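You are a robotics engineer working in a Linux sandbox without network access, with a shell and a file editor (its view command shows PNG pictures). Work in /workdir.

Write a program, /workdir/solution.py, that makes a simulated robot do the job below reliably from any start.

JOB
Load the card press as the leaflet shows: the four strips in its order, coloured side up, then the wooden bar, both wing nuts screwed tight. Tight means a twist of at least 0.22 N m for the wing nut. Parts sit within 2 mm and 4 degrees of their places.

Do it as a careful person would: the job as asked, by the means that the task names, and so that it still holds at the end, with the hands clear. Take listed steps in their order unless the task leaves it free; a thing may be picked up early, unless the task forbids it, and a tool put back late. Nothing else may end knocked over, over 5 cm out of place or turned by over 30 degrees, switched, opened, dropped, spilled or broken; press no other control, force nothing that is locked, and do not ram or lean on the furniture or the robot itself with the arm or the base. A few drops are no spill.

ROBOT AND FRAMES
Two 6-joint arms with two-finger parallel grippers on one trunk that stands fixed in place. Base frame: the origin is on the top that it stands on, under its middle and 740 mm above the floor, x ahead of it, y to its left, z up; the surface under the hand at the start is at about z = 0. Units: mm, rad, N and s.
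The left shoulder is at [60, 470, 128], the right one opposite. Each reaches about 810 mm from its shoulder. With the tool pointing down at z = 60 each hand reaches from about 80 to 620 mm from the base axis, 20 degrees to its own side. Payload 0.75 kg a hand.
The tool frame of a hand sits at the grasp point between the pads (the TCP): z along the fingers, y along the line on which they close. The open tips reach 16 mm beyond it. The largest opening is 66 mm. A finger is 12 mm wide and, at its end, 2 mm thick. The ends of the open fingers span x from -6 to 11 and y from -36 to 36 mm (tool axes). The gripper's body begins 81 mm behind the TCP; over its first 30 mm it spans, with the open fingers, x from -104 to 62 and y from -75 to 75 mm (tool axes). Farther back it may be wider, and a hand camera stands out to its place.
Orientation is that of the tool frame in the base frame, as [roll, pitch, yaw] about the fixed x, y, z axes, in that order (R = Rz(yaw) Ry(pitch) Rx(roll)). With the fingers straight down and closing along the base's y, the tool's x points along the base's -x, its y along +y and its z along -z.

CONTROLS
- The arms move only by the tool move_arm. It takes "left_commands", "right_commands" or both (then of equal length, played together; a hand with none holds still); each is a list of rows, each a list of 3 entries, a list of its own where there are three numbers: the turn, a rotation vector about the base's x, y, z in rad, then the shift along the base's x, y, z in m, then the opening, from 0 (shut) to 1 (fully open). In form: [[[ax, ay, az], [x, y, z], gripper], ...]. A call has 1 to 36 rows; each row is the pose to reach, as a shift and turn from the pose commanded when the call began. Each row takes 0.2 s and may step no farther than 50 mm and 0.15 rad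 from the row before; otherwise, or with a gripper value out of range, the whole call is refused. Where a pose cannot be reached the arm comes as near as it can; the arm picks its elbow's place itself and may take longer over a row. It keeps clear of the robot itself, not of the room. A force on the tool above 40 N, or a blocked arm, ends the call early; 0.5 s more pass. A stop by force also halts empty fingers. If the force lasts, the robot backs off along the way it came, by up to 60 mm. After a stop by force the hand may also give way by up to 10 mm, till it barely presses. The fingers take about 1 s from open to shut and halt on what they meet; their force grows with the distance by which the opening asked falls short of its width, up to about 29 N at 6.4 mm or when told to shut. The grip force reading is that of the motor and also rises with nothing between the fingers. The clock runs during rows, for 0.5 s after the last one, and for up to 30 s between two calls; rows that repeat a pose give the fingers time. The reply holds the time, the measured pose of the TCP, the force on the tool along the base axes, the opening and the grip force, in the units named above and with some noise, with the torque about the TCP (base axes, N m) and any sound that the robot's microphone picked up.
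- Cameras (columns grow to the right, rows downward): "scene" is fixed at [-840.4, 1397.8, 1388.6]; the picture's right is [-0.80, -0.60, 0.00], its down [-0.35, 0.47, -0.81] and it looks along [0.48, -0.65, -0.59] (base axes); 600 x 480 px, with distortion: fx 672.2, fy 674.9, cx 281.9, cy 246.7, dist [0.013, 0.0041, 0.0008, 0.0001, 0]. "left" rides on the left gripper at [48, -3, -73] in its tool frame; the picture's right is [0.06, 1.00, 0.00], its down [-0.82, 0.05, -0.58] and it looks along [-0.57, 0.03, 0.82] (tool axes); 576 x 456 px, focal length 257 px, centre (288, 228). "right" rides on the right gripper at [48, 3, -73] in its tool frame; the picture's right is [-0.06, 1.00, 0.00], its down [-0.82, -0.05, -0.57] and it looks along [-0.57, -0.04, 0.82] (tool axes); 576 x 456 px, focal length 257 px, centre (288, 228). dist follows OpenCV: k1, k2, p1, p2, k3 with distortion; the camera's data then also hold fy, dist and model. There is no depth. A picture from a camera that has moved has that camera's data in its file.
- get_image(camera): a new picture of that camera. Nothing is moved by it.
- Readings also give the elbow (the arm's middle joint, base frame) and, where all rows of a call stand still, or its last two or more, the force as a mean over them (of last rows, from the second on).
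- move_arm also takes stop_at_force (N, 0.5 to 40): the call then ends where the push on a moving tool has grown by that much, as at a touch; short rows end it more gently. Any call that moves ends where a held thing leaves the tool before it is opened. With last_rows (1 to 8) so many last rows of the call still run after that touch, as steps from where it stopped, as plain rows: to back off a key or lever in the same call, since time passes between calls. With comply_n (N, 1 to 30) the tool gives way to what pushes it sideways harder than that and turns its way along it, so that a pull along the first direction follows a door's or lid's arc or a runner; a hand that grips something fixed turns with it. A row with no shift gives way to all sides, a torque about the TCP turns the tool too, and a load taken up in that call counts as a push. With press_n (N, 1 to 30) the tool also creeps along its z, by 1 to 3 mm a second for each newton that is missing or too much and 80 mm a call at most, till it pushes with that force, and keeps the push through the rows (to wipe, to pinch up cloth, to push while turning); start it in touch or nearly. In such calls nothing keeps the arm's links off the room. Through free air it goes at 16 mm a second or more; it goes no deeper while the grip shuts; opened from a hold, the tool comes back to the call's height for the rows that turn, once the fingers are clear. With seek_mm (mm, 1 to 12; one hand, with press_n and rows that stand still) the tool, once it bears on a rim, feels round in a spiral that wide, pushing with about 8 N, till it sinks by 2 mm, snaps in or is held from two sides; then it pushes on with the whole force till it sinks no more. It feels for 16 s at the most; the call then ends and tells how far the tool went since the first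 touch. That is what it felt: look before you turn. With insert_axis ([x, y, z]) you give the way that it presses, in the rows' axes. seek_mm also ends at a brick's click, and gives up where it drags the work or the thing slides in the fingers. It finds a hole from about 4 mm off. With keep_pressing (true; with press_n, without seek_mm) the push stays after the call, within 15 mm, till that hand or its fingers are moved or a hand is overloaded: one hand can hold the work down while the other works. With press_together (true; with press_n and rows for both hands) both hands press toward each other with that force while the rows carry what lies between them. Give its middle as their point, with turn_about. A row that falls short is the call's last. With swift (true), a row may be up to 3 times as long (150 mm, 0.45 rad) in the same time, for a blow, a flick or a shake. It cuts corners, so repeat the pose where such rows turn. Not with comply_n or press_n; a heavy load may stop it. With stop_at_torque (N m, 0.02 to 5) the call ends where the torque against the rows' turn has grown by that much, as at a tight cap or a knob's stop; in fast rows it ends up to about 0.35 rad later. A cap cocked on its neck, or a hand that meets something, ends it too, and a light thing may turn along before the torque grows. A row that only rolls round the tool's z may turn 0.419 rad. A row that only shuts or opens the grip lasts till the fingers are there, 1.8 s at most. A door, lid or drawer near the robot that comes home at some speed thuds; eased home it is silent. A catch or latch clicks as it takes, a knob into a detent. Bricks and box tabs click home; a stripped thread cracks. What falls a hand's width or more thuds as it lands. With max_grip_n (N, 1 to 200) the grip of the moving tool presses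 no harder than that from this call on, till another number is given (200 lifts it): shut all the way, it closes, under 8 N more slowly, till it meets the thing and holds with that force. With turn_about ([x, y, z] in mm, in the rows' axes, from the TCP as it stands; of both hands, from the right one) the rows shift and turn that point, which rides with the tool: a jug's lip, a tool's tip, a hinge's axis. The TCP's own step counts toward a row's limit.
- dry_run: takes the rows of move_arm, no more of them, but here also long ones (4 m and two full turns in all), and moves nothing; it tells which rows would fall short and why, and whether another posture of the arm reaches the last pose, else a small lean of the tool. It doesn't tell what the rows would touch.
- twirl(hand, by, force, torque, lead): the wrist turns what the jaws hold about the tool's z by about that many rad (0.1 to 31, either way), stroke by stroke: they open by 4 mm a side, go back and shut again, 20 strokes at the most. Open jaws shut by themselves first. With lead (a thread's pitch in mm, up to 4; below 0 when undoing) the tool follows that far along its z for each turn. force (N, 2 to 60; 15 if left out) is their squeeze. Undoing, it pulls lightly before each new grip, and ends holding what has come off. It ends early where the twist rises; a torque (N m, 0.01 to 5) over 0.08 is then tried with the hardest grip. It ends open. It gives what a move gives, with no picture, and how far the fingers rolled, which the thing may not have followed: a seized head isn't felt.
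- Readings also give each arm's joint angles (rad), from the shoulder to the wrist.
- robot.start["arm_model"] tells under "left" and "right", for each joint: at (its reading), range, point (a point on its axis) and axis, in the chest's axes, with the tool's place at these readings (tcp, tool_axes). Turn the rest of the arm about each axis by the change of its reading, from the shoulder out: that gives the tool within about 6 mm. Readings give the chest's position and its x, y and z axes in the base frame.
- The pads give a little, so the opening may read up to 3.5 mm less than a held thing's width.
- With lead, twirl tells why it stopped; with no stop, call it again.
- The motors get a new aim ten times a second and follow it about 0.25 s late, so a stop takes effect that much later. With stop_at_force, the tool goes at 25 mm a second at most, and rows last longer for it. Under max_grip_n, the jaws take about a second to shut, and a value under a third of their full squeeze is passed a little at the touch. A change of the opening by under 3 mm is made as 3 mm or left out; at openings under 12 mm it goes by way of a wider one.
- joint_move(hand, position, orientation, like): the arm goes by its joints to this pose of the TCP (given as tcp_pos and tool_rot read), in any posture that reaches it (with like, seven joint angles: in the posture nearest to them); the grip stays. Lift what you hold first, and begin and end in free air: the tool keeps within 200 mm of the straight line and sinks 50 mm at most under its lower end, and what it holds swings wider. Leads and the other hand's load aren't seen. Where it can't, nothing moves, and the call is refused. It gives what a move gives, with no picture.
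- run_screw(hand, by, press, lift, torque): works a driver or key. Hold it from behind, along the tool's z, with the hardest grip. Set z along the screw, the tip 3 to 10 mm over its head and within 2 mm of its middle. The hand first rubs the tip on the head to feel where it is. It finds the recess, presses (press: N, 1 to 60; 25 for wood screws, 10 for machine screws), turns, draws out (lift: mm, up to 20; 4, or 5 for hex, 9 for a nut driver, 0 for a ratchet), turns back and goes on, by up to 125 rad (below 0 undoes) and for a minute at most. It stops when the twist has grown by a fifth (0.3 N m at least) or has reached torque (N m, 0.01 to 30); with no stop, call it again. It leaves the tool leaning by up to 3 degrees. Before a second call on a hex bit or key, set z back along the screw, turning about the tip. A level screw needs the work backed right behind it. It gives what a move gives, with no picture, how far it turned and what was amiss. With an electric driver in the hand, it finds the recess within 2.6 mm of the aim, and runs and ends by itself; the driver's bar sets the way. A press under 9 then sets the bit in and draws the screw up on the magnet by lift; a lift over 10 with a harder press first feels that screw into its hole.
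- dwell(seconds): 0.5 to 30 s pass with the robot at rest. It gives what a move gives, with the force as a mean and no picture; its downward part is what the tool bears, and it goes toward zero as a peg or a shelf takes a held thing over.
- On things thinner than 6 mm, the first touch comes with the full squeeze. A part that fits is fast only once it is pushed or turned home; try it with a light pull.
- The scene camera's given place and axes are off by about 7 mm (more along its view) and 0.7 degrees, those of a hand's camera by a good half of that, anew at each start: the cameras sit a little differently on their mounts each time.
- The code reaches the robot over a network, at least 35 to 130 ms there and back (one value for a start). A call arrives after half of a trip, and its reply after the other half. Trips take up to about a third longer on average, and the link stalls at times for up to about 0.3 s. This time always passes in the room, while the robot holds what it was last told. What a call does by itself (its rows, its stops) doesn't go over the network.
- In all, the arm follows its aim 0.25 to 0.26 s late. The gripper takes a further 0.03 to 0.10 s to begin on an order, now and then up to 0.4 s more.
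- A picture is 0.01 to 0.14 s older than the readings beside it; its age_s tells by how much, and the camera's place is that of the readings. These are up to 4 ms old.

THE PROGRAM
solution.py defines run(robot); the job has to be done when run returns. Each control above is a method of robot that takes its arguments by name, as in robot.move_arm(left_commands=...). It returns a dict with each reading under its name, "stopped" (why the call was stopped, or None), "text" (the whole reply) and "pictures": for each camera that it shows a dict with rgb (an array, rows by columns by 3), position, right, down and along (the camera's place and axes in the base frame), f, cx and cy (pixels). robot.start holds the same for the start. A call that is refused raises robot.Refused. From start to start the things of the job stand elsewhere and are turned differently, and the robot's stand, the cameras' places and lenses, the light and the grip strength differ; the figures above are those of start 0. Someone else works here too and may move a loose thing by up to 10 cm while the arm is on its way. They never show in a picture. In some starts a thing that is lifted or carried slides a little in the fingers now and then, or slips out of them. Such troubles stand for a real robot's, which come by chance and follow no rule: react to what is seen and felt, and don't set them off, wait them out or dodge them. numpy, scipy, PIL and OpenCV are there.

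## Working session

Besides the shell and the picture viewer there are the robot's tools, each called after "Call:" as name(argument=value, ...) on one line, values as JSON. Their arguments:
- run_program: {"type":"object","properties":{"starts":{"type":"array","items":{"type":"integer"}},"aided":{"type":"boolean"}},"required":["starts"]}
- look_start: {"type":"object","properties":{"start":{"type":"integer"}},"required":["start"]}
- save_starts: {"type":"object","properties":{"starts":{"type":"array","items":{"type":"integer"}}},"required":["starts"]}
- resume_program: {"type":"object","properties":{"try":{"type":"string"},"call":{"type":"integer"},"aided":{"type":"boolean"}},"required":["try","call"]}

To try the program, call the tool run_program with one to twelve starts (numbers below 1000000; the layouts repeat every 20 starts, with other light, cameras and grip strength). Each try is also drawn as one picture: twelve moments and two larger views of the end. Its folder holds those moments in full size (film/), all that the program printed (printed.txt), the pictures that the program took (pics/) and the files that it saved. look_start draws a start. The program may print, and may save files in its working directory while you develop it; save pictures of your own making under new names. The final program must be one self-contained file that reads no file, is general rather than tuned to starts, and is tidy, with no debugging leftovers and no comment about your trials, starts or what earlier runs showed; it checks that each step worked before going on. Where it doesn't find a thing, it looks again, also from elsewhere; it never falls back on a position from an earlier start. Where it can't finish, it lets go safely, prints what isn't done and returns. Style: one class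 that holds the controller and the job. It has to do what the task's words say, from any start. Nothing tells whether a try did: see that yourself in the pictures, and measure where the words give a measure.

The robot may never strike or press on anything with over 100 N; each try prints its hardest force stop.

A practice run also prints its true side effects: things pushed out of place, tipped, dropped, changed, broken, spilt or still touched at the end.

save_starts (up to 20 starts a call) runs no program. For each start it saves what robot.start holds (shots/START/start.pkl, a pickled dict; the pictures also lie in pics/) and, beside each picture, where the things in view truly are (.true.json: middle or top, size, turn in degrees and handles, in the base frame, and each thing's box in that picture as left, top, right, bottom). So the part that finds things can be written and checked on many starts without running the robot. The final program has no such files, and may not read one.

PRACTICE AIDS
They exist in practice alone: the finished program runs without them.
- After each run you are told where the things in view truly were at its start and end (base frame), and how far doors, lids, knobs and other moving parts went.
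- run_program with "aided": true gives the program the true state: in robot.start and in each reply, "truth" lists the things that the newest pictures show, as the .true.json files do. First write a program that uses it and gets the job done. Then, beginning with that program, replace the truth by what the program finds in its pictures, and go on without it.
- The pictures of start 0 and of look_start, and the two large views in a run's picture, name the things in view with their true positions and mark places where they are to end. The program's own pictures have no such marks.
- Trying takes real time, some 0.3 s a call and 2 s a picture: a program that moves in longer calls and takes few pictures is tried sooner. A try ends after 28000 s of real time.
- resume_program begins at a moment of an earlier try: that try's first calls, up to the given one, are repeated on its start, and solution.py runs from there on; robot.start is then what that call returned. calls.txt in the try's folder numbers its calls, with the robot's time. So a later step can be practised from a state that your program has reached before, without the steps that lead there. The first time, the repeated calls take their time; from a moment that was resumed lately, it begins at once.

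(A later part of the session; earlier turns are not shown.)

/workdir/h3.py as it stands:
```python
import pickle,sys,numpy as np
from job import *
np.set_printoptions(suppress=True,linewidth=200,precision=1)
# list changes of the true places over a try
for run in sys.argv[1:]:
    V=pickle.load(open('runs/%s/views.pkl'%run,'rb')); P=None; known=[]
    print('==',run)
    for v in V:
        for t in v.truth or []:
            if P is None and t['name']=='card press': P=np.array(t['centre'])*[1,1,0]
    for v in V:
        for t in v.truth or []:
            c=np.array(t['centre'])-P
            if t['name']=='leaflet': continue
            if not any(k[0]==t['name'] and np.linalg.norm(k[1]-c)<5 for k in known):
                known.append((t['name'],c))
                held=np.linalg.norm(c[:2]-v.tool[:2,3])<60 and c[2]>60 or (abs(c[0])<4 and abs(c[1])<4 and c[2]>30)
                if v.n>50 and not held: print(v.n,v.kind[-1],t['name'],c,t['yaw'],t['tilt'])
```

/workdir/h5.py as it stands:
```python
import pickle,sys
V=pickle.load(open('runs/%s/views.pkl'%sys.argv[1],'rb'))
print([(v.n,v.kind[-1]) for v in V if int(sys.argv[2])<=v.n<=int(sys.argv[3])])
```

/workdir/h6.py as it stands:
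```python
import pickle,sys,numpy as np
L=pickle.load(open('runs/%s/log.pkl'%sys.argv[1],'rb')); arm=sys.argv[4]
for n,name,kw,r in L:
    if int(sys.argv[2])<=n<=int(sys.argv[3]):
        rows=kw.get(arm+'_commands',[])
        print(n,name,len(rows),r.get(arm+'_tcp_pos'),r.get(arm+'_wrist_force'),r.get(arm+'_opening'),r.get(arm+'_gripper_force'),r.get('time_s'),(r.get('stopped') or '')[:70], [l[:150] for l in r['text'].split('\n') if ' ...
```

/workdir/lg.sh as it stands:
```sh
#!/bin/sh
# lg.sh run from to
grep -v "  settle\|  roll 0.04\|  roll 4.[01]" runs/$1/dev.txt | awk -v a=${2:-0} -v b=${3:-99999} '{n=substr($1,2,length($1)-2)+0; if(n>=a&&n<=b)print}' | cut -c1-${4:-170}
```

```bash
cd /workdir; ./lg.sh 031_start32 0 999 200; python h3.py 031_start32; python h5.py 031_start32 140 260
```

```text
[148] mark load_slab white t= 326.1
[163] located white [34.9 49.8 31.3][ 1.2 45.2  3.3] truth [35. 50. 31.] yaw -87 tilt 46 z [8.0, 54.0]
[165]  plan_laying left [-11.  75.   0.] [-93.6  75.   55.5][107.3 107.3  33.8]
[177]  laid True
[177] TROUBLE white had to be moved to where the fingers get round it
[179] mark load_slab white t= 396.1
[195] located white [-89.4   0.3  10. ][-0.   0.4 -0.7] truth [-90.   0.  10.] yaw -91 tilt 0 z [8.0, 11.0]
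[196]  hold left [  0.  -25.   -1.1] lean 0.1 66.0 raised 2.4
[201] TROUBLE white is not where it was seen
[203] mark load_slab white t= 451.7
[218] located white [-74.4 -63.6   9.6][-0.1  0.7 -1.5] truth [-74. -64.  10.] yaw -92 tilt 0 z [8.0, 11.0]
[220]  hold right [  0.  -70.   -0.9] lean 0.1 66.0 raised 2.6
[231]  gripped [ -0.1 -69.    0. ] 49.6 [-1.1 -0.3  0.6]
[233]   right holes [ -79.2 -145.8   86.8  -75.3   14.1   85.7] slip [-0.2 -0.7  0.4] [-0.5  0.1 -0.5] F [ 0.3 -0.1 -1.3] 49.6
[235]   right holes [ -3.  -80.1  95.   -3.1  79.9  95.7] slip [ 0.   0.2 -0. ] [ 0.1 -0.  -0.2] F [-2.1 -3.  -0.9] 49.6
[239]  feel 1.4 miss [ 0.2  0.4 -6.4] [-0.1  0.  -0. ] F [-0.8 -0.9  1.7] open 49.6 8.7 
[240]   right holes [ -0.  -79.3  69.9  -0.1  80.7  73.5] slip [-0.1 -1.4 -0.1] [-0.2  0.3 -1.2] F [-0.8 -0.9  1.7] 49.6
[242]   right holes [  2.1 -82.2  51.    0.5  77.7  46. ] slip [-0.4  2.2 -0.6] [ 2.2 -1.3 -4.3] F [-0.9 -1.1 -0.9] 49.6
[244]   right holes [  2.1 -82.1  47.9   1.   77.8  41.9] slip [-0.8  2.2 -0.2] [1.1 0.1 1.3] F [ 2.2 -1.   2.6] 49.6
[246]   right holes [  1.9 -81.7  46.3   0.5  78.2  41.7] slip [-0.6  1.7 -0.6] [0.2 1.2 3.8] F [-0.6 -2.4  3.1] 49.6
[249] white stacked True
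[249] ALL STACKED
== 031_start32
151 <genexpr> card strip [35. 50. 31.] -87.0 46
151 <genexpr> card strip [-15. 240.  20.] -90.0 0
151 <genexpr> card strip [  96. -247.   19.] -84.0 15
151 <genexpr> press bar [-181.  212.   16.] 29.0 4
151 <genexpr> wing nut [-142. -135.   16.] -70.0 90
151 <genexpr> wing nut [ -88. -327.   16.] 150.0 90
151 <genexpr> press board [-20.   0.   9.] -90.0 0
183 <genexpr> card strip [-90.   0.  10.] -91.0 0
201 pick_slab card strip [-74. -64.  10.] -92.0 0
233 held_slab card strip [-77. -66.  87.] -91.0 1
[(151, '<genexpr>'), (153, '<genexpr>'), (155, '<genexpr>'), (157, '<genexpr>'), (159, '<genexpr>'), (161, '<genexpr>'), (163, '<genexpr>'), (183, '<genexpr>'), (185, '<genexpr>'), (187, '<genexpr>'), (189, '<genexpr>'), (191, '<genexpr>'), (193, '<genexpr>'), (195, '<genexpr>'), (198, 'pick_slab'), (201, 'pick_slab'), (206, '<genexpr>'), (208, '<genexpr>'), (210, '<genexpr>'), (212, '<genexpr>'), (214, '<genexpr>'), (216, '<genexpr>'), (218, '<genexpr>'), (223, 'pick_slab'), (226, 'pick_slab'), (233, 'held_slab'), (235, 'held_slab'), (240, 'held_slab'), (242, 'held_slab'), (244, 'held_slab'), (246, 'held_slab'), (249, 'stacked')]
```

View /workdir/runs/031_start32/film.png

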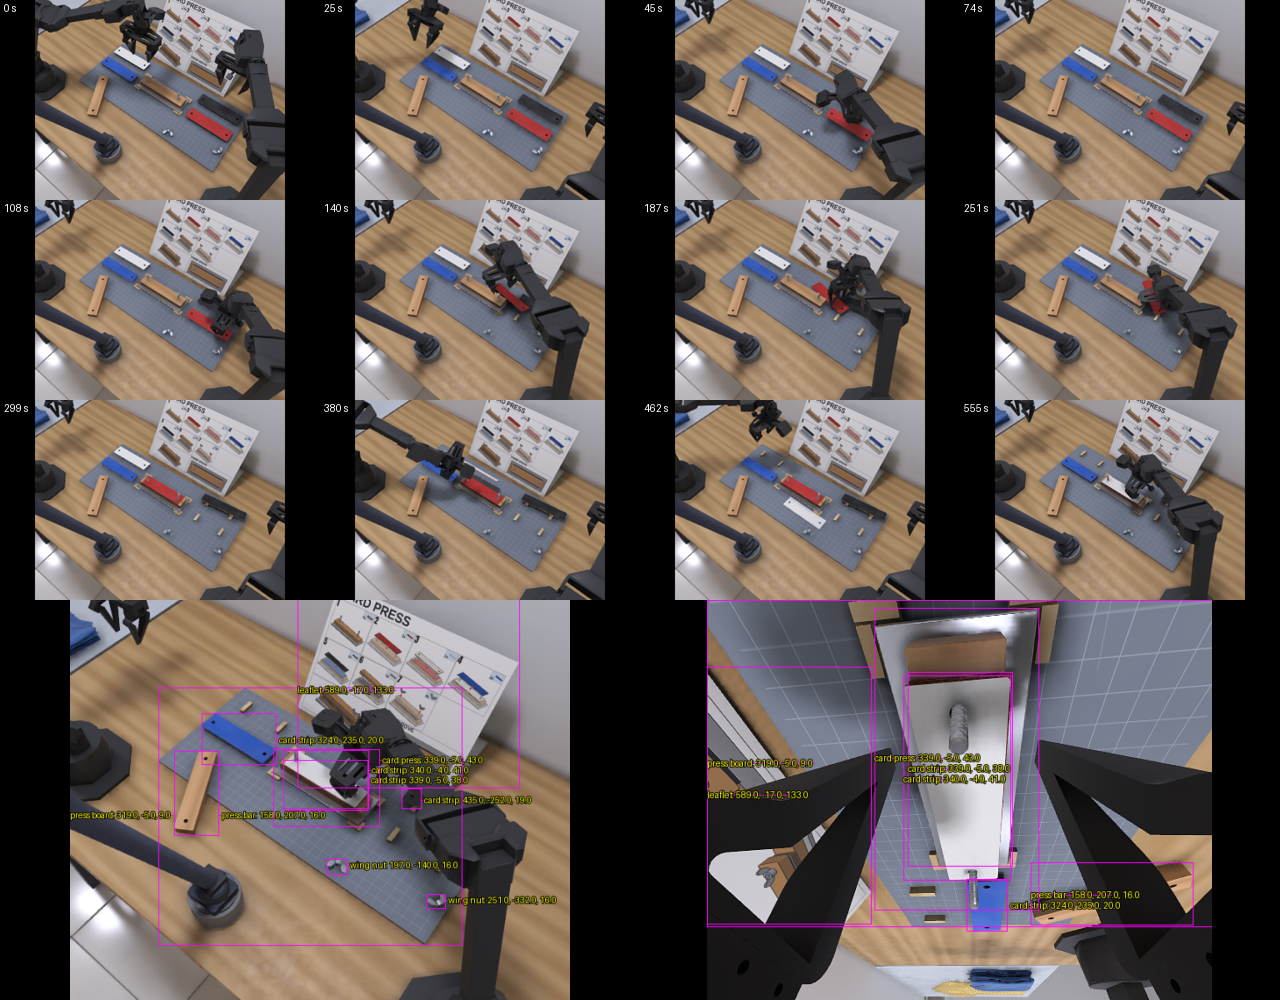

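Call:
resume_program(try="030_start33", call=148, aided=true)

```text
start 33: the program ran to its end; ended at 544 s after 86 calls; force stops 0; side effects: none; picture: runs/032_start33/film.png
truly, at the start (base frame, mm): card strip middle [324.0, -145.0, 20.0], turned -90.0 degrees; card strip middle [414.0, 335.0, 20.0], turned -90.0 degrees; card strip middle [324.0, 335.0, 20.0], turned -90.0 degrees; card strip middle [414.0, -145.0, 20.0], turned -90.0 degrees; press bar middle [141.0, 278.0, 15.0], turned 8.0 degrees; wing nut middle [180.0, -80.0, 16.0], turned 151.0 degrees; wing nut middle [195.0, -251.0, 16.0], turned 62.0 degrees; card press middle [339.0, 95.0, 43.0], turned -90.0 degrees; press board middle [319.0, 95.0, 9.0], turned -90.0 degrees; leaflet middle [591.0, 101.0, 133.0], turned -88.0 degrees
truly, at the end (base frame, mm): card strip middle [339.0, 95.0, 38.0], turned -90.0 degrees; card strip middle [339.0, 95.0, 41.0], turned -90.0 degrees; card strip middle [324.0, 335.0, 20.0], turned -90.0 degrees; card strip middle [414.0, -145.0, 20.0], turned -90.0 degrees; press bar middle [141.0, 278.0, 15.0], turned 8.0 degrees; wing nut middle [182.0, -81.0, 16.0], turned 151.0 degrees; wing nut middle [196.0, -249.0, 16.0], turned 62.0 degrees; card press middle [339.0, 95.0, 43.0], turned -90.0 degrees; press board middle [319.0, 95.0, 9.0], turned -90.0 degrees; leaflet middle [591.0, 101.0, 133.0], turned -88.0 degrees
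Trying again: white had to be moved to where the fingers get round it
Trying again: the left hand was stopped in row 18 (left hand): the held thing left the tool; the commanded pose is now the measured one
```

```bash
cd /workdir; python h6.py 031_start32 196 202 left; ./lg.sh 032_start33 0 999 200; python h3.py 032_start33
```

```text
196 dry_run 10 None None None None None  ['every row is in reach']
197 move_arm 12 [257.5, 29.1, 110.9] [0.7, -0.5, 1.7] 66.0 0.1 441.0  []
198 get_image 0 None None None None None  []
199 move_arm 18 [254.4, 29.1, 50.5] [-0.6, 1.4, -1.2] 66.0 0.0 445.4  []
200 move_arm 13 [255.0, 28.1, 48.2] [0.3, 0.1, -1.2] 66.0 0.0 448.7  []
201 get_image 0 None None None None None  []
202 move_arm 3 [255.0, 28.0, 48.4] [-0.2, 0.6, -0.7] 66.0 0.1 450.1  []
[150] mark load_slab white t= 354.9
[165] located white [40.7 44.6 26. ][-0.1 41.7 -0.1] truth [41. 45. 26.] yaw -90 tilt 42 z [8.0, 44.0]
[167]  plan_laying left [-11.  87.   0.] [-93.6  87.   55.5][107.3 107.3  33.8]
[179]  laid True
[179] TROUBLE white had to be moved to where the fingers get round it
[181] mark load_slab white t= 427.7
[197] located white [-89.7   1.5   9.6][ 0.   0.3 -1.3] truth [-90.   2.  10.] yaw -91 tilt 0 z [8.0, 11.0]
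[198]  hold left [  0.  -40.   -0.8] lean -0.1 66.0 raised 2.7
[208]  gripped [ -0.8 -38.4   0.7] 49.4 [ 0.3 -1.   1.4]
[210]   left holes [-87.2  82.3  89.1 -89.3 -77.7  87.6] slip [ 0.4 -0.6 -0.4] [-0.3  1.6 -0.3] F [-0.2 -0.8 -1.1] 49.4
[212]   left holes [ -2.1  79.9  94.5  -2.5 -80.1  95.1] slip [-0. -0. -0.] [ 0. -0. -0.] F [-2.6  2.4 -1. ] 49.4
[216] TEXT ['stopped in row 18 (left hand): the held thing left the tool; the commanded pose is now the measured one']
[216] TROUBLE the left hand was stopped in row 18 (left hand): the held thing left the tool; the commanded pose is now the measured one
[218] mark load_slab white t= 520.3
[234] located white [ 0.2 -0.4 40.5][-0.2 -0.7 -0.1] truth [ 0.  0. 41.] yaw -90 tilt 0 z [39.0, 42.0]
[234] ALL STACKED
== 032_start33
153 <genexpr> card strip [41. 45. 26.] -90.0 42
153 <genexpr> card strip [-15. 240.  20.] -90.0 0
153 <genexpr> card strip [  75. -240.   20.] -90.0 0
153 <genexpr> press bar [-198.  183.   15.] 8.0 4
153 <genexpr> wing nut [-157. -176.   16.] 151.0 90
153 <genexpr> wing nut [-143. -344.   16.] 62.0 90
153 <genexpr> press board [-20.   0.   9.] -90.0 0
185 <genexpr> card strip [-90.   2.  10.] -91.0 0
```

```bash
cd /workdir; grep -h "fit_nut" runs/02[5-8]*/dev.txt | sed 's/.*fit_nut \([0-9.]*\) \(\[[^]]*\]\).*truth \(\[[^]]*\]\).*/\1 \2 \3/' | python3 -c "
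import sys,re,numpy as np
T=[];F=[]
for l in sys.stdin:
    v=[float(x) for x in re.findall(r'-?\d+\.?\d*',l)]
    if len(v)!=7: F.append(v[1] if 'fit_nut' in l else v[0]); continue
    d=np.hypot(v[1]-v[4],v[2]-v[5]); (T if d<5 else F).append(v[0])
print('true',np.sort(T)); print('false',np.sort(F))"; grep -h "recheck" runs/028*/dev.txt | awk '{print $3}' | sort -n | tr '\n' ' '; grep -h TROUBLE runs/028*/dev.txt | cut -c1-120; grep -h "on_stud" runs/028*/dev.txt | awk '{print $3}' | sort -n | tr '\n' ' '
```

```text
true [0.33 0.38 0.39 0.42 0.43 0.43 0.43 0.44 0.44 0.45 0.45 0.45 0.45 0.45
 0.45 0.45 0.46 0.46 0.46 0.47 0.47 0.47 0.47 0.51 0.51 0.51 0.52 0.52
 0.52 0.53 0.53 0.53 0.53 0.54 0.54 0.54 0.54 0.54 0.55 0.55 0.55 0.56
 0.56 0.56 0.56 0.57 0.57 0.58 0.58 0.59 0.59 0.6  0.61 0.61 0.62 0.62
 0.62 0.63 0.63 0.63 0.64 0.64 0.64 0.64 0.65 0.65 0.65 0.65 0.66 0.66
 0.66 0.66 0.67 0.67 0.67 0.68 0.69 0.7  0.71 0.71 0.72 0.72 0.73 0.73
 0.74 0.74 0.74 0.75 0.75 0.75 0.76 0.76 0.76 0.76 0.77 0.77 0.77 0.77
 0.78 0.78 0.8  0.81 0.81 0.82 0.82]
false [0.04 0.06 0.1  0.12 0.13 0.13 0.16 0.2  0.2  0.21 0.23 0.23 0.24 0.24
 0.25 0.25 0.25 0.25 0.27 0.27 0.27 0.28 0.31 0.33 0.33 0.33 0.35]
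0.34 0.40 0.42 0.43 0.43 0.44 0.44 0.45 0.46 0.46 0.47 0.48 0.51 0.57 0.59 0.61 0.64 0.67 0.67 0.67 0.67 0.68 0.69 0.69 0.70 0.70 0.70 0.71 0.71 0.71 0.72 0.72 0.72 0.72 0.72 0.72 0.72 0.73 0.73 0.73 0.73 0.73 0.73 0.74 0.74 0.74 0.74 0.74 0.75 0.75 0.75 0.75 0.75 0.75 0.76 0.76 0.76 0.76 0.76 0.76 0.77 0.77 0.77 0.77 0.78 0.78 0.79 0.80 0.80 0.80 0.81 0.81 0.81 0.82 [176] TROUBLE the left hand was stopped: stopped in row 7 (left hand): the held thing left the tool; the commanded pose 
[115] TROUBLE the left hand was stopped: stopped in row 5 (left hand): the held thing left the tool; the commanded pose 
[556] TROUBLE the wing nut would not go onto its stud
[635] TROUBLE the wing nut would not go onto its stud
[713] TROUBLE the wing nut would not go onto its stud
[791] TROUBLE the wing nut would not go onto its stud
[868] TROUBLE the wing nut would not go onto its stud
[948] TROUBLE the wing nut would not go onto its stud
[1054] TROUBLE the left hand was stopped: stopped in row 9 (left hand): the force on the tool passed its limit at 40 N (
[1072] TROUBLE the left hand was stopped: stopped in row 4 (left hand): the arm was blocked (hand on something outside);
[104] TROUBLE the white strip lies askew in the fingers
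[180] TROUBLE the left hand was stopped: stopped in row 5 (left hand): the held thing left the tool; the commanded pose 
[275] TROUBLE the right hand was stopped: stopped in row 5 (right hand): the held thing left the tool; the commanded pos
[646] TROUBLE the left hand was stopped: stopped in row 6 (left hand): the held thing left the tool; the commanded pose 
[81] TROUBLE the white strip is not where it was seen
[89] TROUBLE the white strip is not where it was seen
[97] TROUBLE the white strip is not where it was seen
[108] TROUBLE the white strip is not where it was seen
[191] TROUBLE the right hand was stopped: stopped in row 5 (right hand): the held thing left the tool; the commanded pos
[219] TROUBLE the black strip lies askew in the fingers
[234] TROUBLE the black strip is not where it was seen
[393] TROUBLE the right hand was stopped: stopped in row 4 (right hand): the force on the tool passed its limit at 43 N 
[420] TROUBLE the right hand was stopped: stopped in row 2 (right hand): the force on the tool passed its limit at 47 N 
[449] TROUBLE the right hand was stopped: stopped in row 3 (right hand): the force on the tool passed its limit at 47 N 
[478] TROUBLE the wing nut is not in the fingers
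[509] TROUBLE the wing nut is not in the fingers
[769] TROUBLE the wing nut could not be set down
[813] TROUBLE the wing nut could not be set down
[872] TROUBLE the right hand was stopped: stopped in row 5 (right hand): the force on the tool passed its limit at 45 N 
[266] TROUBLE the wing nut is not where it was seen
[516] TROUBLE the left hand was stopped: stopped in row 1 (left hand): the held thing left the tool; the commanded pose 
[245] TROUBLE the right hand was stopped: stopped in row 11 (right hand): the held thing left the tool; the commanded po
[363] TROUBLE the right hand was stopped: stopped in row 13 (right hand): the force on the tool passed its limit at 55 N
[499] TROUBLE the wing nut would not go onto its stud
[573] TROUBLE the wing nut would not go onto its stud
[680] TROUBLE the wing nut would not go onto its stud
[759] TROUBLE the wing nut would not go onto its stud
[836] TROUBLE the wing nut would not go onto its stud
[915] TROUBLE the wing nut would not go onto its stud
[1000] TROUBLE the wing nut would not go onto its stud
[81] TROUBLE the white strip is not where it was seen
[177] TROUBLE the bar is not where it was seen
[448] TROUBLE no loose wing nut was found
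[180] TROUBLE the bar lies askew in the fingers
[222] TROUBLE the bar is not where it was seen
[256] TROUBLE the bar is not where it was seen
[265] TROUBLE the bar is not where it was seen
[276] TROUBLE the bar is not where it was seen
[286] TROUBLE the bar is not where it was seen
[296] TROUBLE the bar is not where it was seen
0.07 0.08 0.08 0.08 0.08 0.08 0.09 0.09 0.09 0.10 0.10 0.10 0.10 0.10 0.10 0.10 0.11 0.11 0.11 0.11 0.11 0.11 0.11 0.11 0.12 0.12 0.12 0.12 0.12 0.13 0.14 0.16 0.18 0.18 0.19 0.19 0.19 0.20 0.20 0.20 0.20 0.21 0.21 0.21 0.22 0.31 0.52 0.52 0.52 0.53 0.53 0.54 0.54 0.55 0.55 0.55 0.56 0.56 0.57 0.57 0.57 0.57 0.57 0.58 0.58 0.58 0.58 0.59 0.59 0.59 0.60 0.60 0.62 0.62 0.63 0.63 0.64 0.65 0.67 
```

```bash
cd /workdir; cat src/b_grid.py src/c_press.py src/d_edges.py src/g_page.py
```

```text
# ---------------------------------------------------------------- pictures

def project(view, points):
    local = (np.asarray(points, float) - view.pose[:3, 3]) @ view.pose[:3, :3]
    return view.focal * local[..., :2] / np.maximum(local[..., 2:], 1e-3) + view.centre


def sight(view, pixels):
    """Rays through pixels, in the camera's axes."""
    flat = (np.asarray(pixels, float) - view.centre) / view.focal
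    return np.concatenate([flat, np.ones_like(flat[..., :1])], -1)


def on_level(view, pixels, height):
    rays = sight(view, pixels) @ view.pose[:3, :3].T
    reach = (height - view.pose[2, 3]) / np.minimum(rays[..., 2:], -1e-3)
    return view.pose[:3, 3] + rays * reach


def sample(image, pixels):
    """The image's values at an array of pixel places (zero outside)."""
    shape = pixels.shape[:-1]
    flat = np.clip(pixels.reshape(-1, 2), -9, 9999).astype(np.float32)
    flat = np.concatenate([flat, np.zeros((-len(flat) % 256, 2), np.float32)]).reshape(-1, 256, 2)
    values = cv2.remap(image, flat, None, cv2.INTER_LINEAR)
    return values.reshape(-1, *image.shape[2:])[:int(np.prod(shape))].reshape(shape + image.shape[2:])


def grid_marks(view):
    """Points on thin light lines over a grey ground: their pixels and directions."""
    grey = cv2.GaussianBlur(np.log(view.rgb.astype(np.float32).mean(2) + 12), (0, 0), 0.9)
    gx, gy = (cv2.Sobel(grey, -1, *order, scale=1 / 8) for order in ((1, 0), (0, 1)))
    gxx, gxy, gyy = (cv2.Sobel(grey, -1, *order, scale=1 / 4) for order in ((2, 0), (1, 1), (0, 2)))
    crest = np.maximum(-(gxx + gyy), 0)
    cos2, sin2, size = (cv2.GaussianBlur(part * crest, (0, 0), 1.5)
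                        for part in ((gxx - gyy) / 2, gxy, np.hypot((gxx - gyy) / 2, gxy)))
    angle = np.arctan2(sin2, cos2) / 2
    nx, ny = -np.sin(angle), np.cos(angle)
    bend = -(gxx * nx * nx + 2 * gxy * nx * ny + gyy * ny * ny)
    aside = (gx * nx + gy * ny) / np.maximum(bend, 1e-9)
    soft = cv2.GaussianBlur(view.rgb, (0, 0), 2).astype(np.float32)
    ground = ((soft[..., 0] - soft[..., 2] < 0.22 * soft.mean(2)) & (soft.mean(2) > 45)
              & (np.ptp(soft, axis=2) < 0.45 * soft.max(2)))
    found = ((np.abs(aside) * np.maximum(np.abs(nx), np.abs(ny)) <= 0.5) & (bend > 0.005)
             & (cv2.erode(ground.astype(np.uint8), np.ones((5, 5))) > 0)
             & (np.hypot(cos2, sin2) > 0.6 * size)
             & (cv2.GaussianBlur(np.hypot(gx, gy), (0, 0), 1.5) < 0.02 + bend))
    found[:3] = found[-3:] = found[:, :3] = found[:, -3:] = False
    _, labels, stats, _ = cv2.connectedComponentsWithStats(found.astype(np.uint8))
    found &= stats[labels, cv2.CC_STAT_AREA] >= 6
    rows, columns = np.nonzero(found)
    return (np.c_[columns + (aside * nx)[found], rows + (aside * ny)[found]],
            np.c_[ny[found], -nx[found]])


def grid_family(rays, directions, rotation):
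    """For each mark, the axis that is constant along its line: 0 for x, 1 for y."""
    along = np.c_[directions, np.zeros(len(rays))] @ rotation.T
    along -= rays * along[:, 2:] / np.minimum(rays[:, 2:], -1e-3)
    return (np.abs(along[:, 0]) > np.abs(along[:, 1])).astype(int)


def rough_on_grid(view, pixels, directions):
    """The camera's pose from the grid alone, up to whole cells."""
    rotation, place = view.pose[:3, :3], view.pose[:3, 3]
    local = sight(view, pixels)
    steep = unit(local @ rotation.T)[:, 2] < -0.4
    pixels, directions, local = pixels[steep], directions[steep], local[steep]
    drawn = np.zeros(view.rgb.shape[:2], np.uint8)
    drawn[tuple(np.round(pixels[:, ::-1]).astype(int).T)] = 255
    lines = cv2.HoughLinesP(drawn, 1, np.pi / 360, 22, minLineLength=35, maxLineGap=8)
    if lines is None:
        return view.pose
    lines = lines.reshape(-1, 2, 2).astype(float)
    normals = unit(np.cross(sight(view, lines[:, 0]), sight(view, lines[:, 1])))
    lengths = np.linalg.norm(lines[:, 0] - lines[:, 1], axis=1)
    for width in (0.1, 0.1, 0.06, 0.04, 0.03, 0.02, 0.015, 0.015):
        turned = normals @ rotation.T
        axes = np.eye(3)[np.abs(turned[:, :2]).argmin(1)]
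        miss, slope = (turned * axes).sum(1), np.cross(turned, axes)
        weights = (lengths / 50) ** 2 / (1 + (miss / width) ** 2) ** 2
        rotation = turn(-np.linalg.solve(slope.T @ (slope * weights[:, None]) + 0.05 * np.eye(3),
                                         slope.T @ (weights * miss))) @ rotation
    rays = local @ rotation.T
    family = grid_family(rays, directions, rotation)
    across = rays[np.arange(len(rays)), family] / -rays[:, 2]
    heights = place[2] - BOARD_TOP + np.arange(-20, 20, 0.5)
    waves = np.array([np.exp(2j * np.pi / GRID * heights[:, None] * across[family == axis]).sum(1)
                      for axis in (0, 1)])
    best = np.abs(waves).sum(0).argmax()
    spot = GRID / 2 - np.angle(waves[:, best]) * GRID / (2 * np.pi)
    spot += np.round((place[:2] - spot) / GRID) * GRID
    return frame(rotation, np.r_[spot, heights[best] + BOARD_TOP])


def fit_on_grid(view, pixels, directions, start, doubt):
    """Refines a camera pose on the grid's lines.

    Returns the pose, what the picture alone tells of it (an inverse covariance), and
    whether the lines agree with it."""
    local, each = sight(view, pixels), np.arange(len(pixels))
    pose, prior = start, np.linalg.inv(doubt)
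    for step in range(14):
        rotation, place = pose[:3, :3], pose[:3, 3]
        rays = local @ rotation.T
        family = grid_family(rays, directions, rotation)
        spots = place + rays * (BOARD_TOP - place[2]) / np.minimum(rays[:, 2:], -1e-3)
        spots[each, family] = np.floor(spots[each, family] / GRID) * GRID + GRID / 2
        lines = np.eye(3)[1 - family]
        normals = np.cross(lines, spots - place)
        seen = normals @ rotation
        scale = view.focal / np.hypot(seen[:, 0], seen[:, 1])
        miss = (seen * local).sum(1) * scale
        slope = np.c_[np.cross(rays, normals), np.cross(lines, rays)] * scale[:, None]
        gap = GRID * np.abs(slope[each, 3 + family])
        usable = ((rays[:, 2] < -0.25) & (gap > 5) & on_board(spots, -8)
                  & (np.abs((seen[:, :2] * directions).sum(1)) * scale < 0.2 * view.focal)
                  & ((np.abs(spots[:, 0]) > 52) | (np.abs(spots[:, 1]) > 127)))
        width = np.sqrt(((slope @ doubt) * slope).sum(1) * 0.4 ** step + 0.3 ** 2)
        weights = 0.1 * usable * (width < 0.3 * gap) / (1 + (miss / (2 * width)) ** 2) ** 2 / width ** 2
        told = slope.T @ (slope * weights[:, None])
        pose = nudged(pose, -np.linalg.solve(told + prior,
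                                             slope.T @ (weights * miss) + prior @ offset(start, pose)))
    good = usable & (np.abs(miss) < 0.6)
    agrees = good.sum() > 0.7 * usable.sum() and np.bincount(family[good], minlength=2).min() > 60
    return pose, told, agrees


def on_board(points, margin=0.0):
    x, y = points[..., 0], points[..., 1]
    return ((x > BOARD_X[0] - margin) & (x < BOARD_X[1] + margin)
            & (y > BOARD_Y[0] - margin) & (y < BOARD_Y[1] + margin))


def warmth(rgb):
    """High on wood, low on the grey board and on steel."""
    colour = rgb.astype(np.float32) + 8
    return (colour[..., 0] - colour[..., 2]) / colour.sum(-1)


def press_cell(view):
    """Where the press's middle lies in the frame of a view that is right up to whole cells."""
    sides = [(side, end) for side in (-1, 1) for end in (-1, 1)]
    pairs = [([side * 20, end * y, BLOCK_TOP], [side * 33, end * y, 16])
             for side, end in sides for y in (10, 30, 50, 70)]
    pairs += [([side * 10, end * 103, BLOCK_TOP], [side * 10, end * 120, BLOCK_TOP]) for side, end in sides]
    pairs += [([side * 45, end * y, 18], [side * 60, end * y, 18]) for side, end in sides for y in (98, 110)]
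    pairs += [([side * x, end * 120, 18], [side * x, end * 133, 18]) for side, end in sides for x in (31, 43)]
    cells = np.array([(x, y, 0) for x in range(100, 560, 20) for y in range(-300, 320, 20)])
    pixels = project(view, cells[:, None, None] + np.array(pairs))
    values = sample(cv2.GaussianBlur(warmth(view.rgb), (0, 0), 1), pixels)
    seen = sample(1 - view.fingers, pixels).all(2)
    scores = ((np.clip((values[..., 0] - values[..., 1]) / 0.07, -1, 1) * seen).sum(1)
              / np.maximum(seen.sum(1), 0.7 * len(pairs)))
    second, best = np.argsort(scores)[-2:]
    return cells[best] if scores[best] > max(0.5, scores[second] + 0.08) else None


def finger_mask(view):
    """Non-zero where the hand's own fingers are in the picture."""
    mask = np.zeros(view.rgb.shape[:2], np.uint8)
    for side in (-1, 1):
        corners = (FINGER + [0, view.opening / 2, 0]) * [1, side, 1]
        pixels = np.round(project(view, carry(view.tool, corners))).astype(np.int32)
        cv2.fillConvexPoly(mask, cv2.convexHull(pixels), 1)
    return cv2.dilate(mask, np.ones((7, 7), np.uint8))


def slab_corners(size):
    return np.array(list(product((-0.5, 0.5), repeat=3))) * size


def slab_outline(size, holes=True):
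    """Points on the rim of a slab's top face and of its holes, with their ways out of the face."""
    width, length, thickness = size / 2
    points, outward = [], []
    for side in (-1, 1):
        for y in np.linspace(3 - length, length - 3, 60):
            points.append([side * width, y, thickness])
            outward.append(side * X)
        for x in np.linspace(3 - width, width - 3, 20):
            points.append([x, side * length, thickness])
            outward.append(side * Y)
    for side in (-1, 1):
        for angle in np.linspace(0, 2 * np.pi, 24 * holes, endpoint=False):
            way = np.array([np.cos(angle), np.sin(angle), 0])
            points.append(side * STUD_Y * Y + thickness * Z + HOLE_RADIUS * way)
            outward.append(-way)
    return np.array(points), np.array(outward)


def edge_misses(view, pose, outline, reach):
    """How far, in pixels, the picture's edges lie outside an outline; the slope of that
    with the outline's pose; and which points were in sight and which found an edge."""
    points, outward = carry(pose, outline[0]), outline[1] @ pose[:3, :3].T
    pixels = project(view, points)
    tangents = unit(project(view, points + 0.1 * np.cross(pose[:3, 2], outward)) - pixels)
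    normals = tangents[:, ::-1] * [1, -1]
    normals *= np.sign(((project(view, points + 0.1 * outward) - pixels) * normals).sum(1))[:, None]
    steps = np.arange(-reach - 2.5, reach + 2.6, 0.5)
    track = pixels[:, None] + steps[:, None] * normals[:, None]
    in_sight = (((track > 1) & (track < 2 * view.centre - 1)).all((1, 2))
                & ~sample(view.fingers, track).any(1))
    colours = np.mean([sample(view.tones, track + aside * tangents[:, None]) for aside in (-1, 0, 1)], 0)
    change = np.linalg.norm(colours[:, 4:] - colours[:, :-4], axis=2)
    foreign = np.linalg.norm(colours[:, :-6] - colours[:, :3].mean(1, keepdims=True), axis=2)
    below, peak, above = change[:, :-2], change[:, 1:-1], change[:, 2:]
    places = steps[3:-3] + 0.25 * (above - below) / np.maximum(2 * peak - above - below, 1e-6)
    scores = ((peak >= below) & (peak > above) & (peak > 0.07)) * np.minimum(peak, 0.3) * np.exp(
        -0.5 * (steps[3:-3] / reach) ** 2 - np.maximum(foreign - 0.35 * peak, 0) / 0.15)
    best = scores.argmax(1)
    each = np.arange(len(best))
    pull = np.stack([((project(view, points + 0.1 * axis) - pixels) * normals).sum(1) / 0.1
                     for axis in np.eye(3)], 1)
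    slope = np.c_[np.cross(points - pose[:3, 3], pull), pull]
    found = in_sight & (scores[each, best] > 0.01)
    return np.where(found, places[each, best], 0), slope, in_sight, found


def fit_outline(views, outline, start, doubt, reaches=(9, 9, 6, 4, 3, 2, 2)):
    """The pose at which an outline meets the pictures' edges; and for each picture and
    point, whether it is in sight and how many pixels it lies from an edge."""
    pose, prior = start, np.linalg.inv(doubt)
    for reach in reaches:
        miss, slope, in_sight, found = map(np.concatenate, zip(
            *[edge_misses(view, pose, outline, reach) for view in views]))
        step = np.zeros(6)
        for width in (reach / 2, reach / 3, reach / 4):
            weights = found / (1 + ((miss - slope @ step) / width) ** 2) ** 2 / (1 + width ** 2)
            step = np.linalg.solve(slope.T @ (slope * weights[:, None]) + prior,
                                   slope.T @ (weights * miss) - prior @ offset(start, pose))
        pose = nudged(pose, step)
    gaps = np.where(found, np.abs(miss - slope @ step), np.inf)
    return pose, in_sight.reshape(len(views), -1), gaps.reshape(len(views), -1)

def page_frame(x, y, yaw):
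    """A leaning page: origin in the middle of its foot, x to the reader's right, y up the page."""
    return frame(turn((yaw - np.pi / 2) * Z) @ turn(PAGE_SLOPE * X), [x, y, PAGE_FOOT])


def find_page(views):
    """The leaflet's pose behind the board, from the white of its foot on the wooden table, or None."""
    half = PAGE_WIDTH / 2
    pairs = [([x, -10, 0], [x, 4, 0]) for x in np.linspace(10 - half, half - 10, 8)]
    pairs += [([side * (half + 4), y, 0], [side * (half - 4), y, 0]) for side in (-1, 1) for y in (8, 20, 32, 44)]
    places = np.mgrid[BOARD_X[1]:BOARD_X[1] + 150:3, -260:260:3, 0:1].reshape(3, -1).T
    warm = [cv2.GaussianBlur(warmth(view.rgb), (0, 0), 1) for view in views]
    best, best_score = None, 0.55
    for yaw in np.radians(np.arange(-9, 9.1, 1.5)):
        points = places[:, None, None] + carry(page_frame(0, 0, yaw), pairs)
        total, count = 0, 0.5
        for view, image in zip(views, warm):
            pixels = project(view, points)
            values, seen = sample(image, pixels), sample(1 - view.fingers, pixels).all(2)
            total, count = total + seen * np.tanh((values[..., 0] - values[..., 1]) / 0.08), count + seen
        scores = (total / count).mean(1)
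        if scores.max() > best_score:
            best, best_score = page_frame(*places[scores.argmax(), :2], yaw), scores.max()
    return best


def read_order(views, page):
    """The strips' colours in the leaflet's order, or None while a step is hidden or unclear."""
    stroke = np.linspace(-24, 24, 17)[:, None] * [1, -0.2, 0]
    order = []
    for step in STEPS:
        inks = []
        for view in views:
            pixels = project(view, carry(page, [step + stroke, step + stroke + [-6, 16, 0]]))
            ink, paper = sample(view.rgb, pixels)[:, sample(1 - view.fingers, pixels).all(0)]
            inks.extend(ink / (paper + 1.0))
        if len(inks) < 10:
            return None
        misses = {name: np.linalg.norm(np.median(inks, axis=0) - ink) for name, ink in INKS.items()}
        order.append(min(misses, key=misses.get) if min(misses.values()) < 0.3 else None)
    return order if set(order) == set(INKS) else None
```

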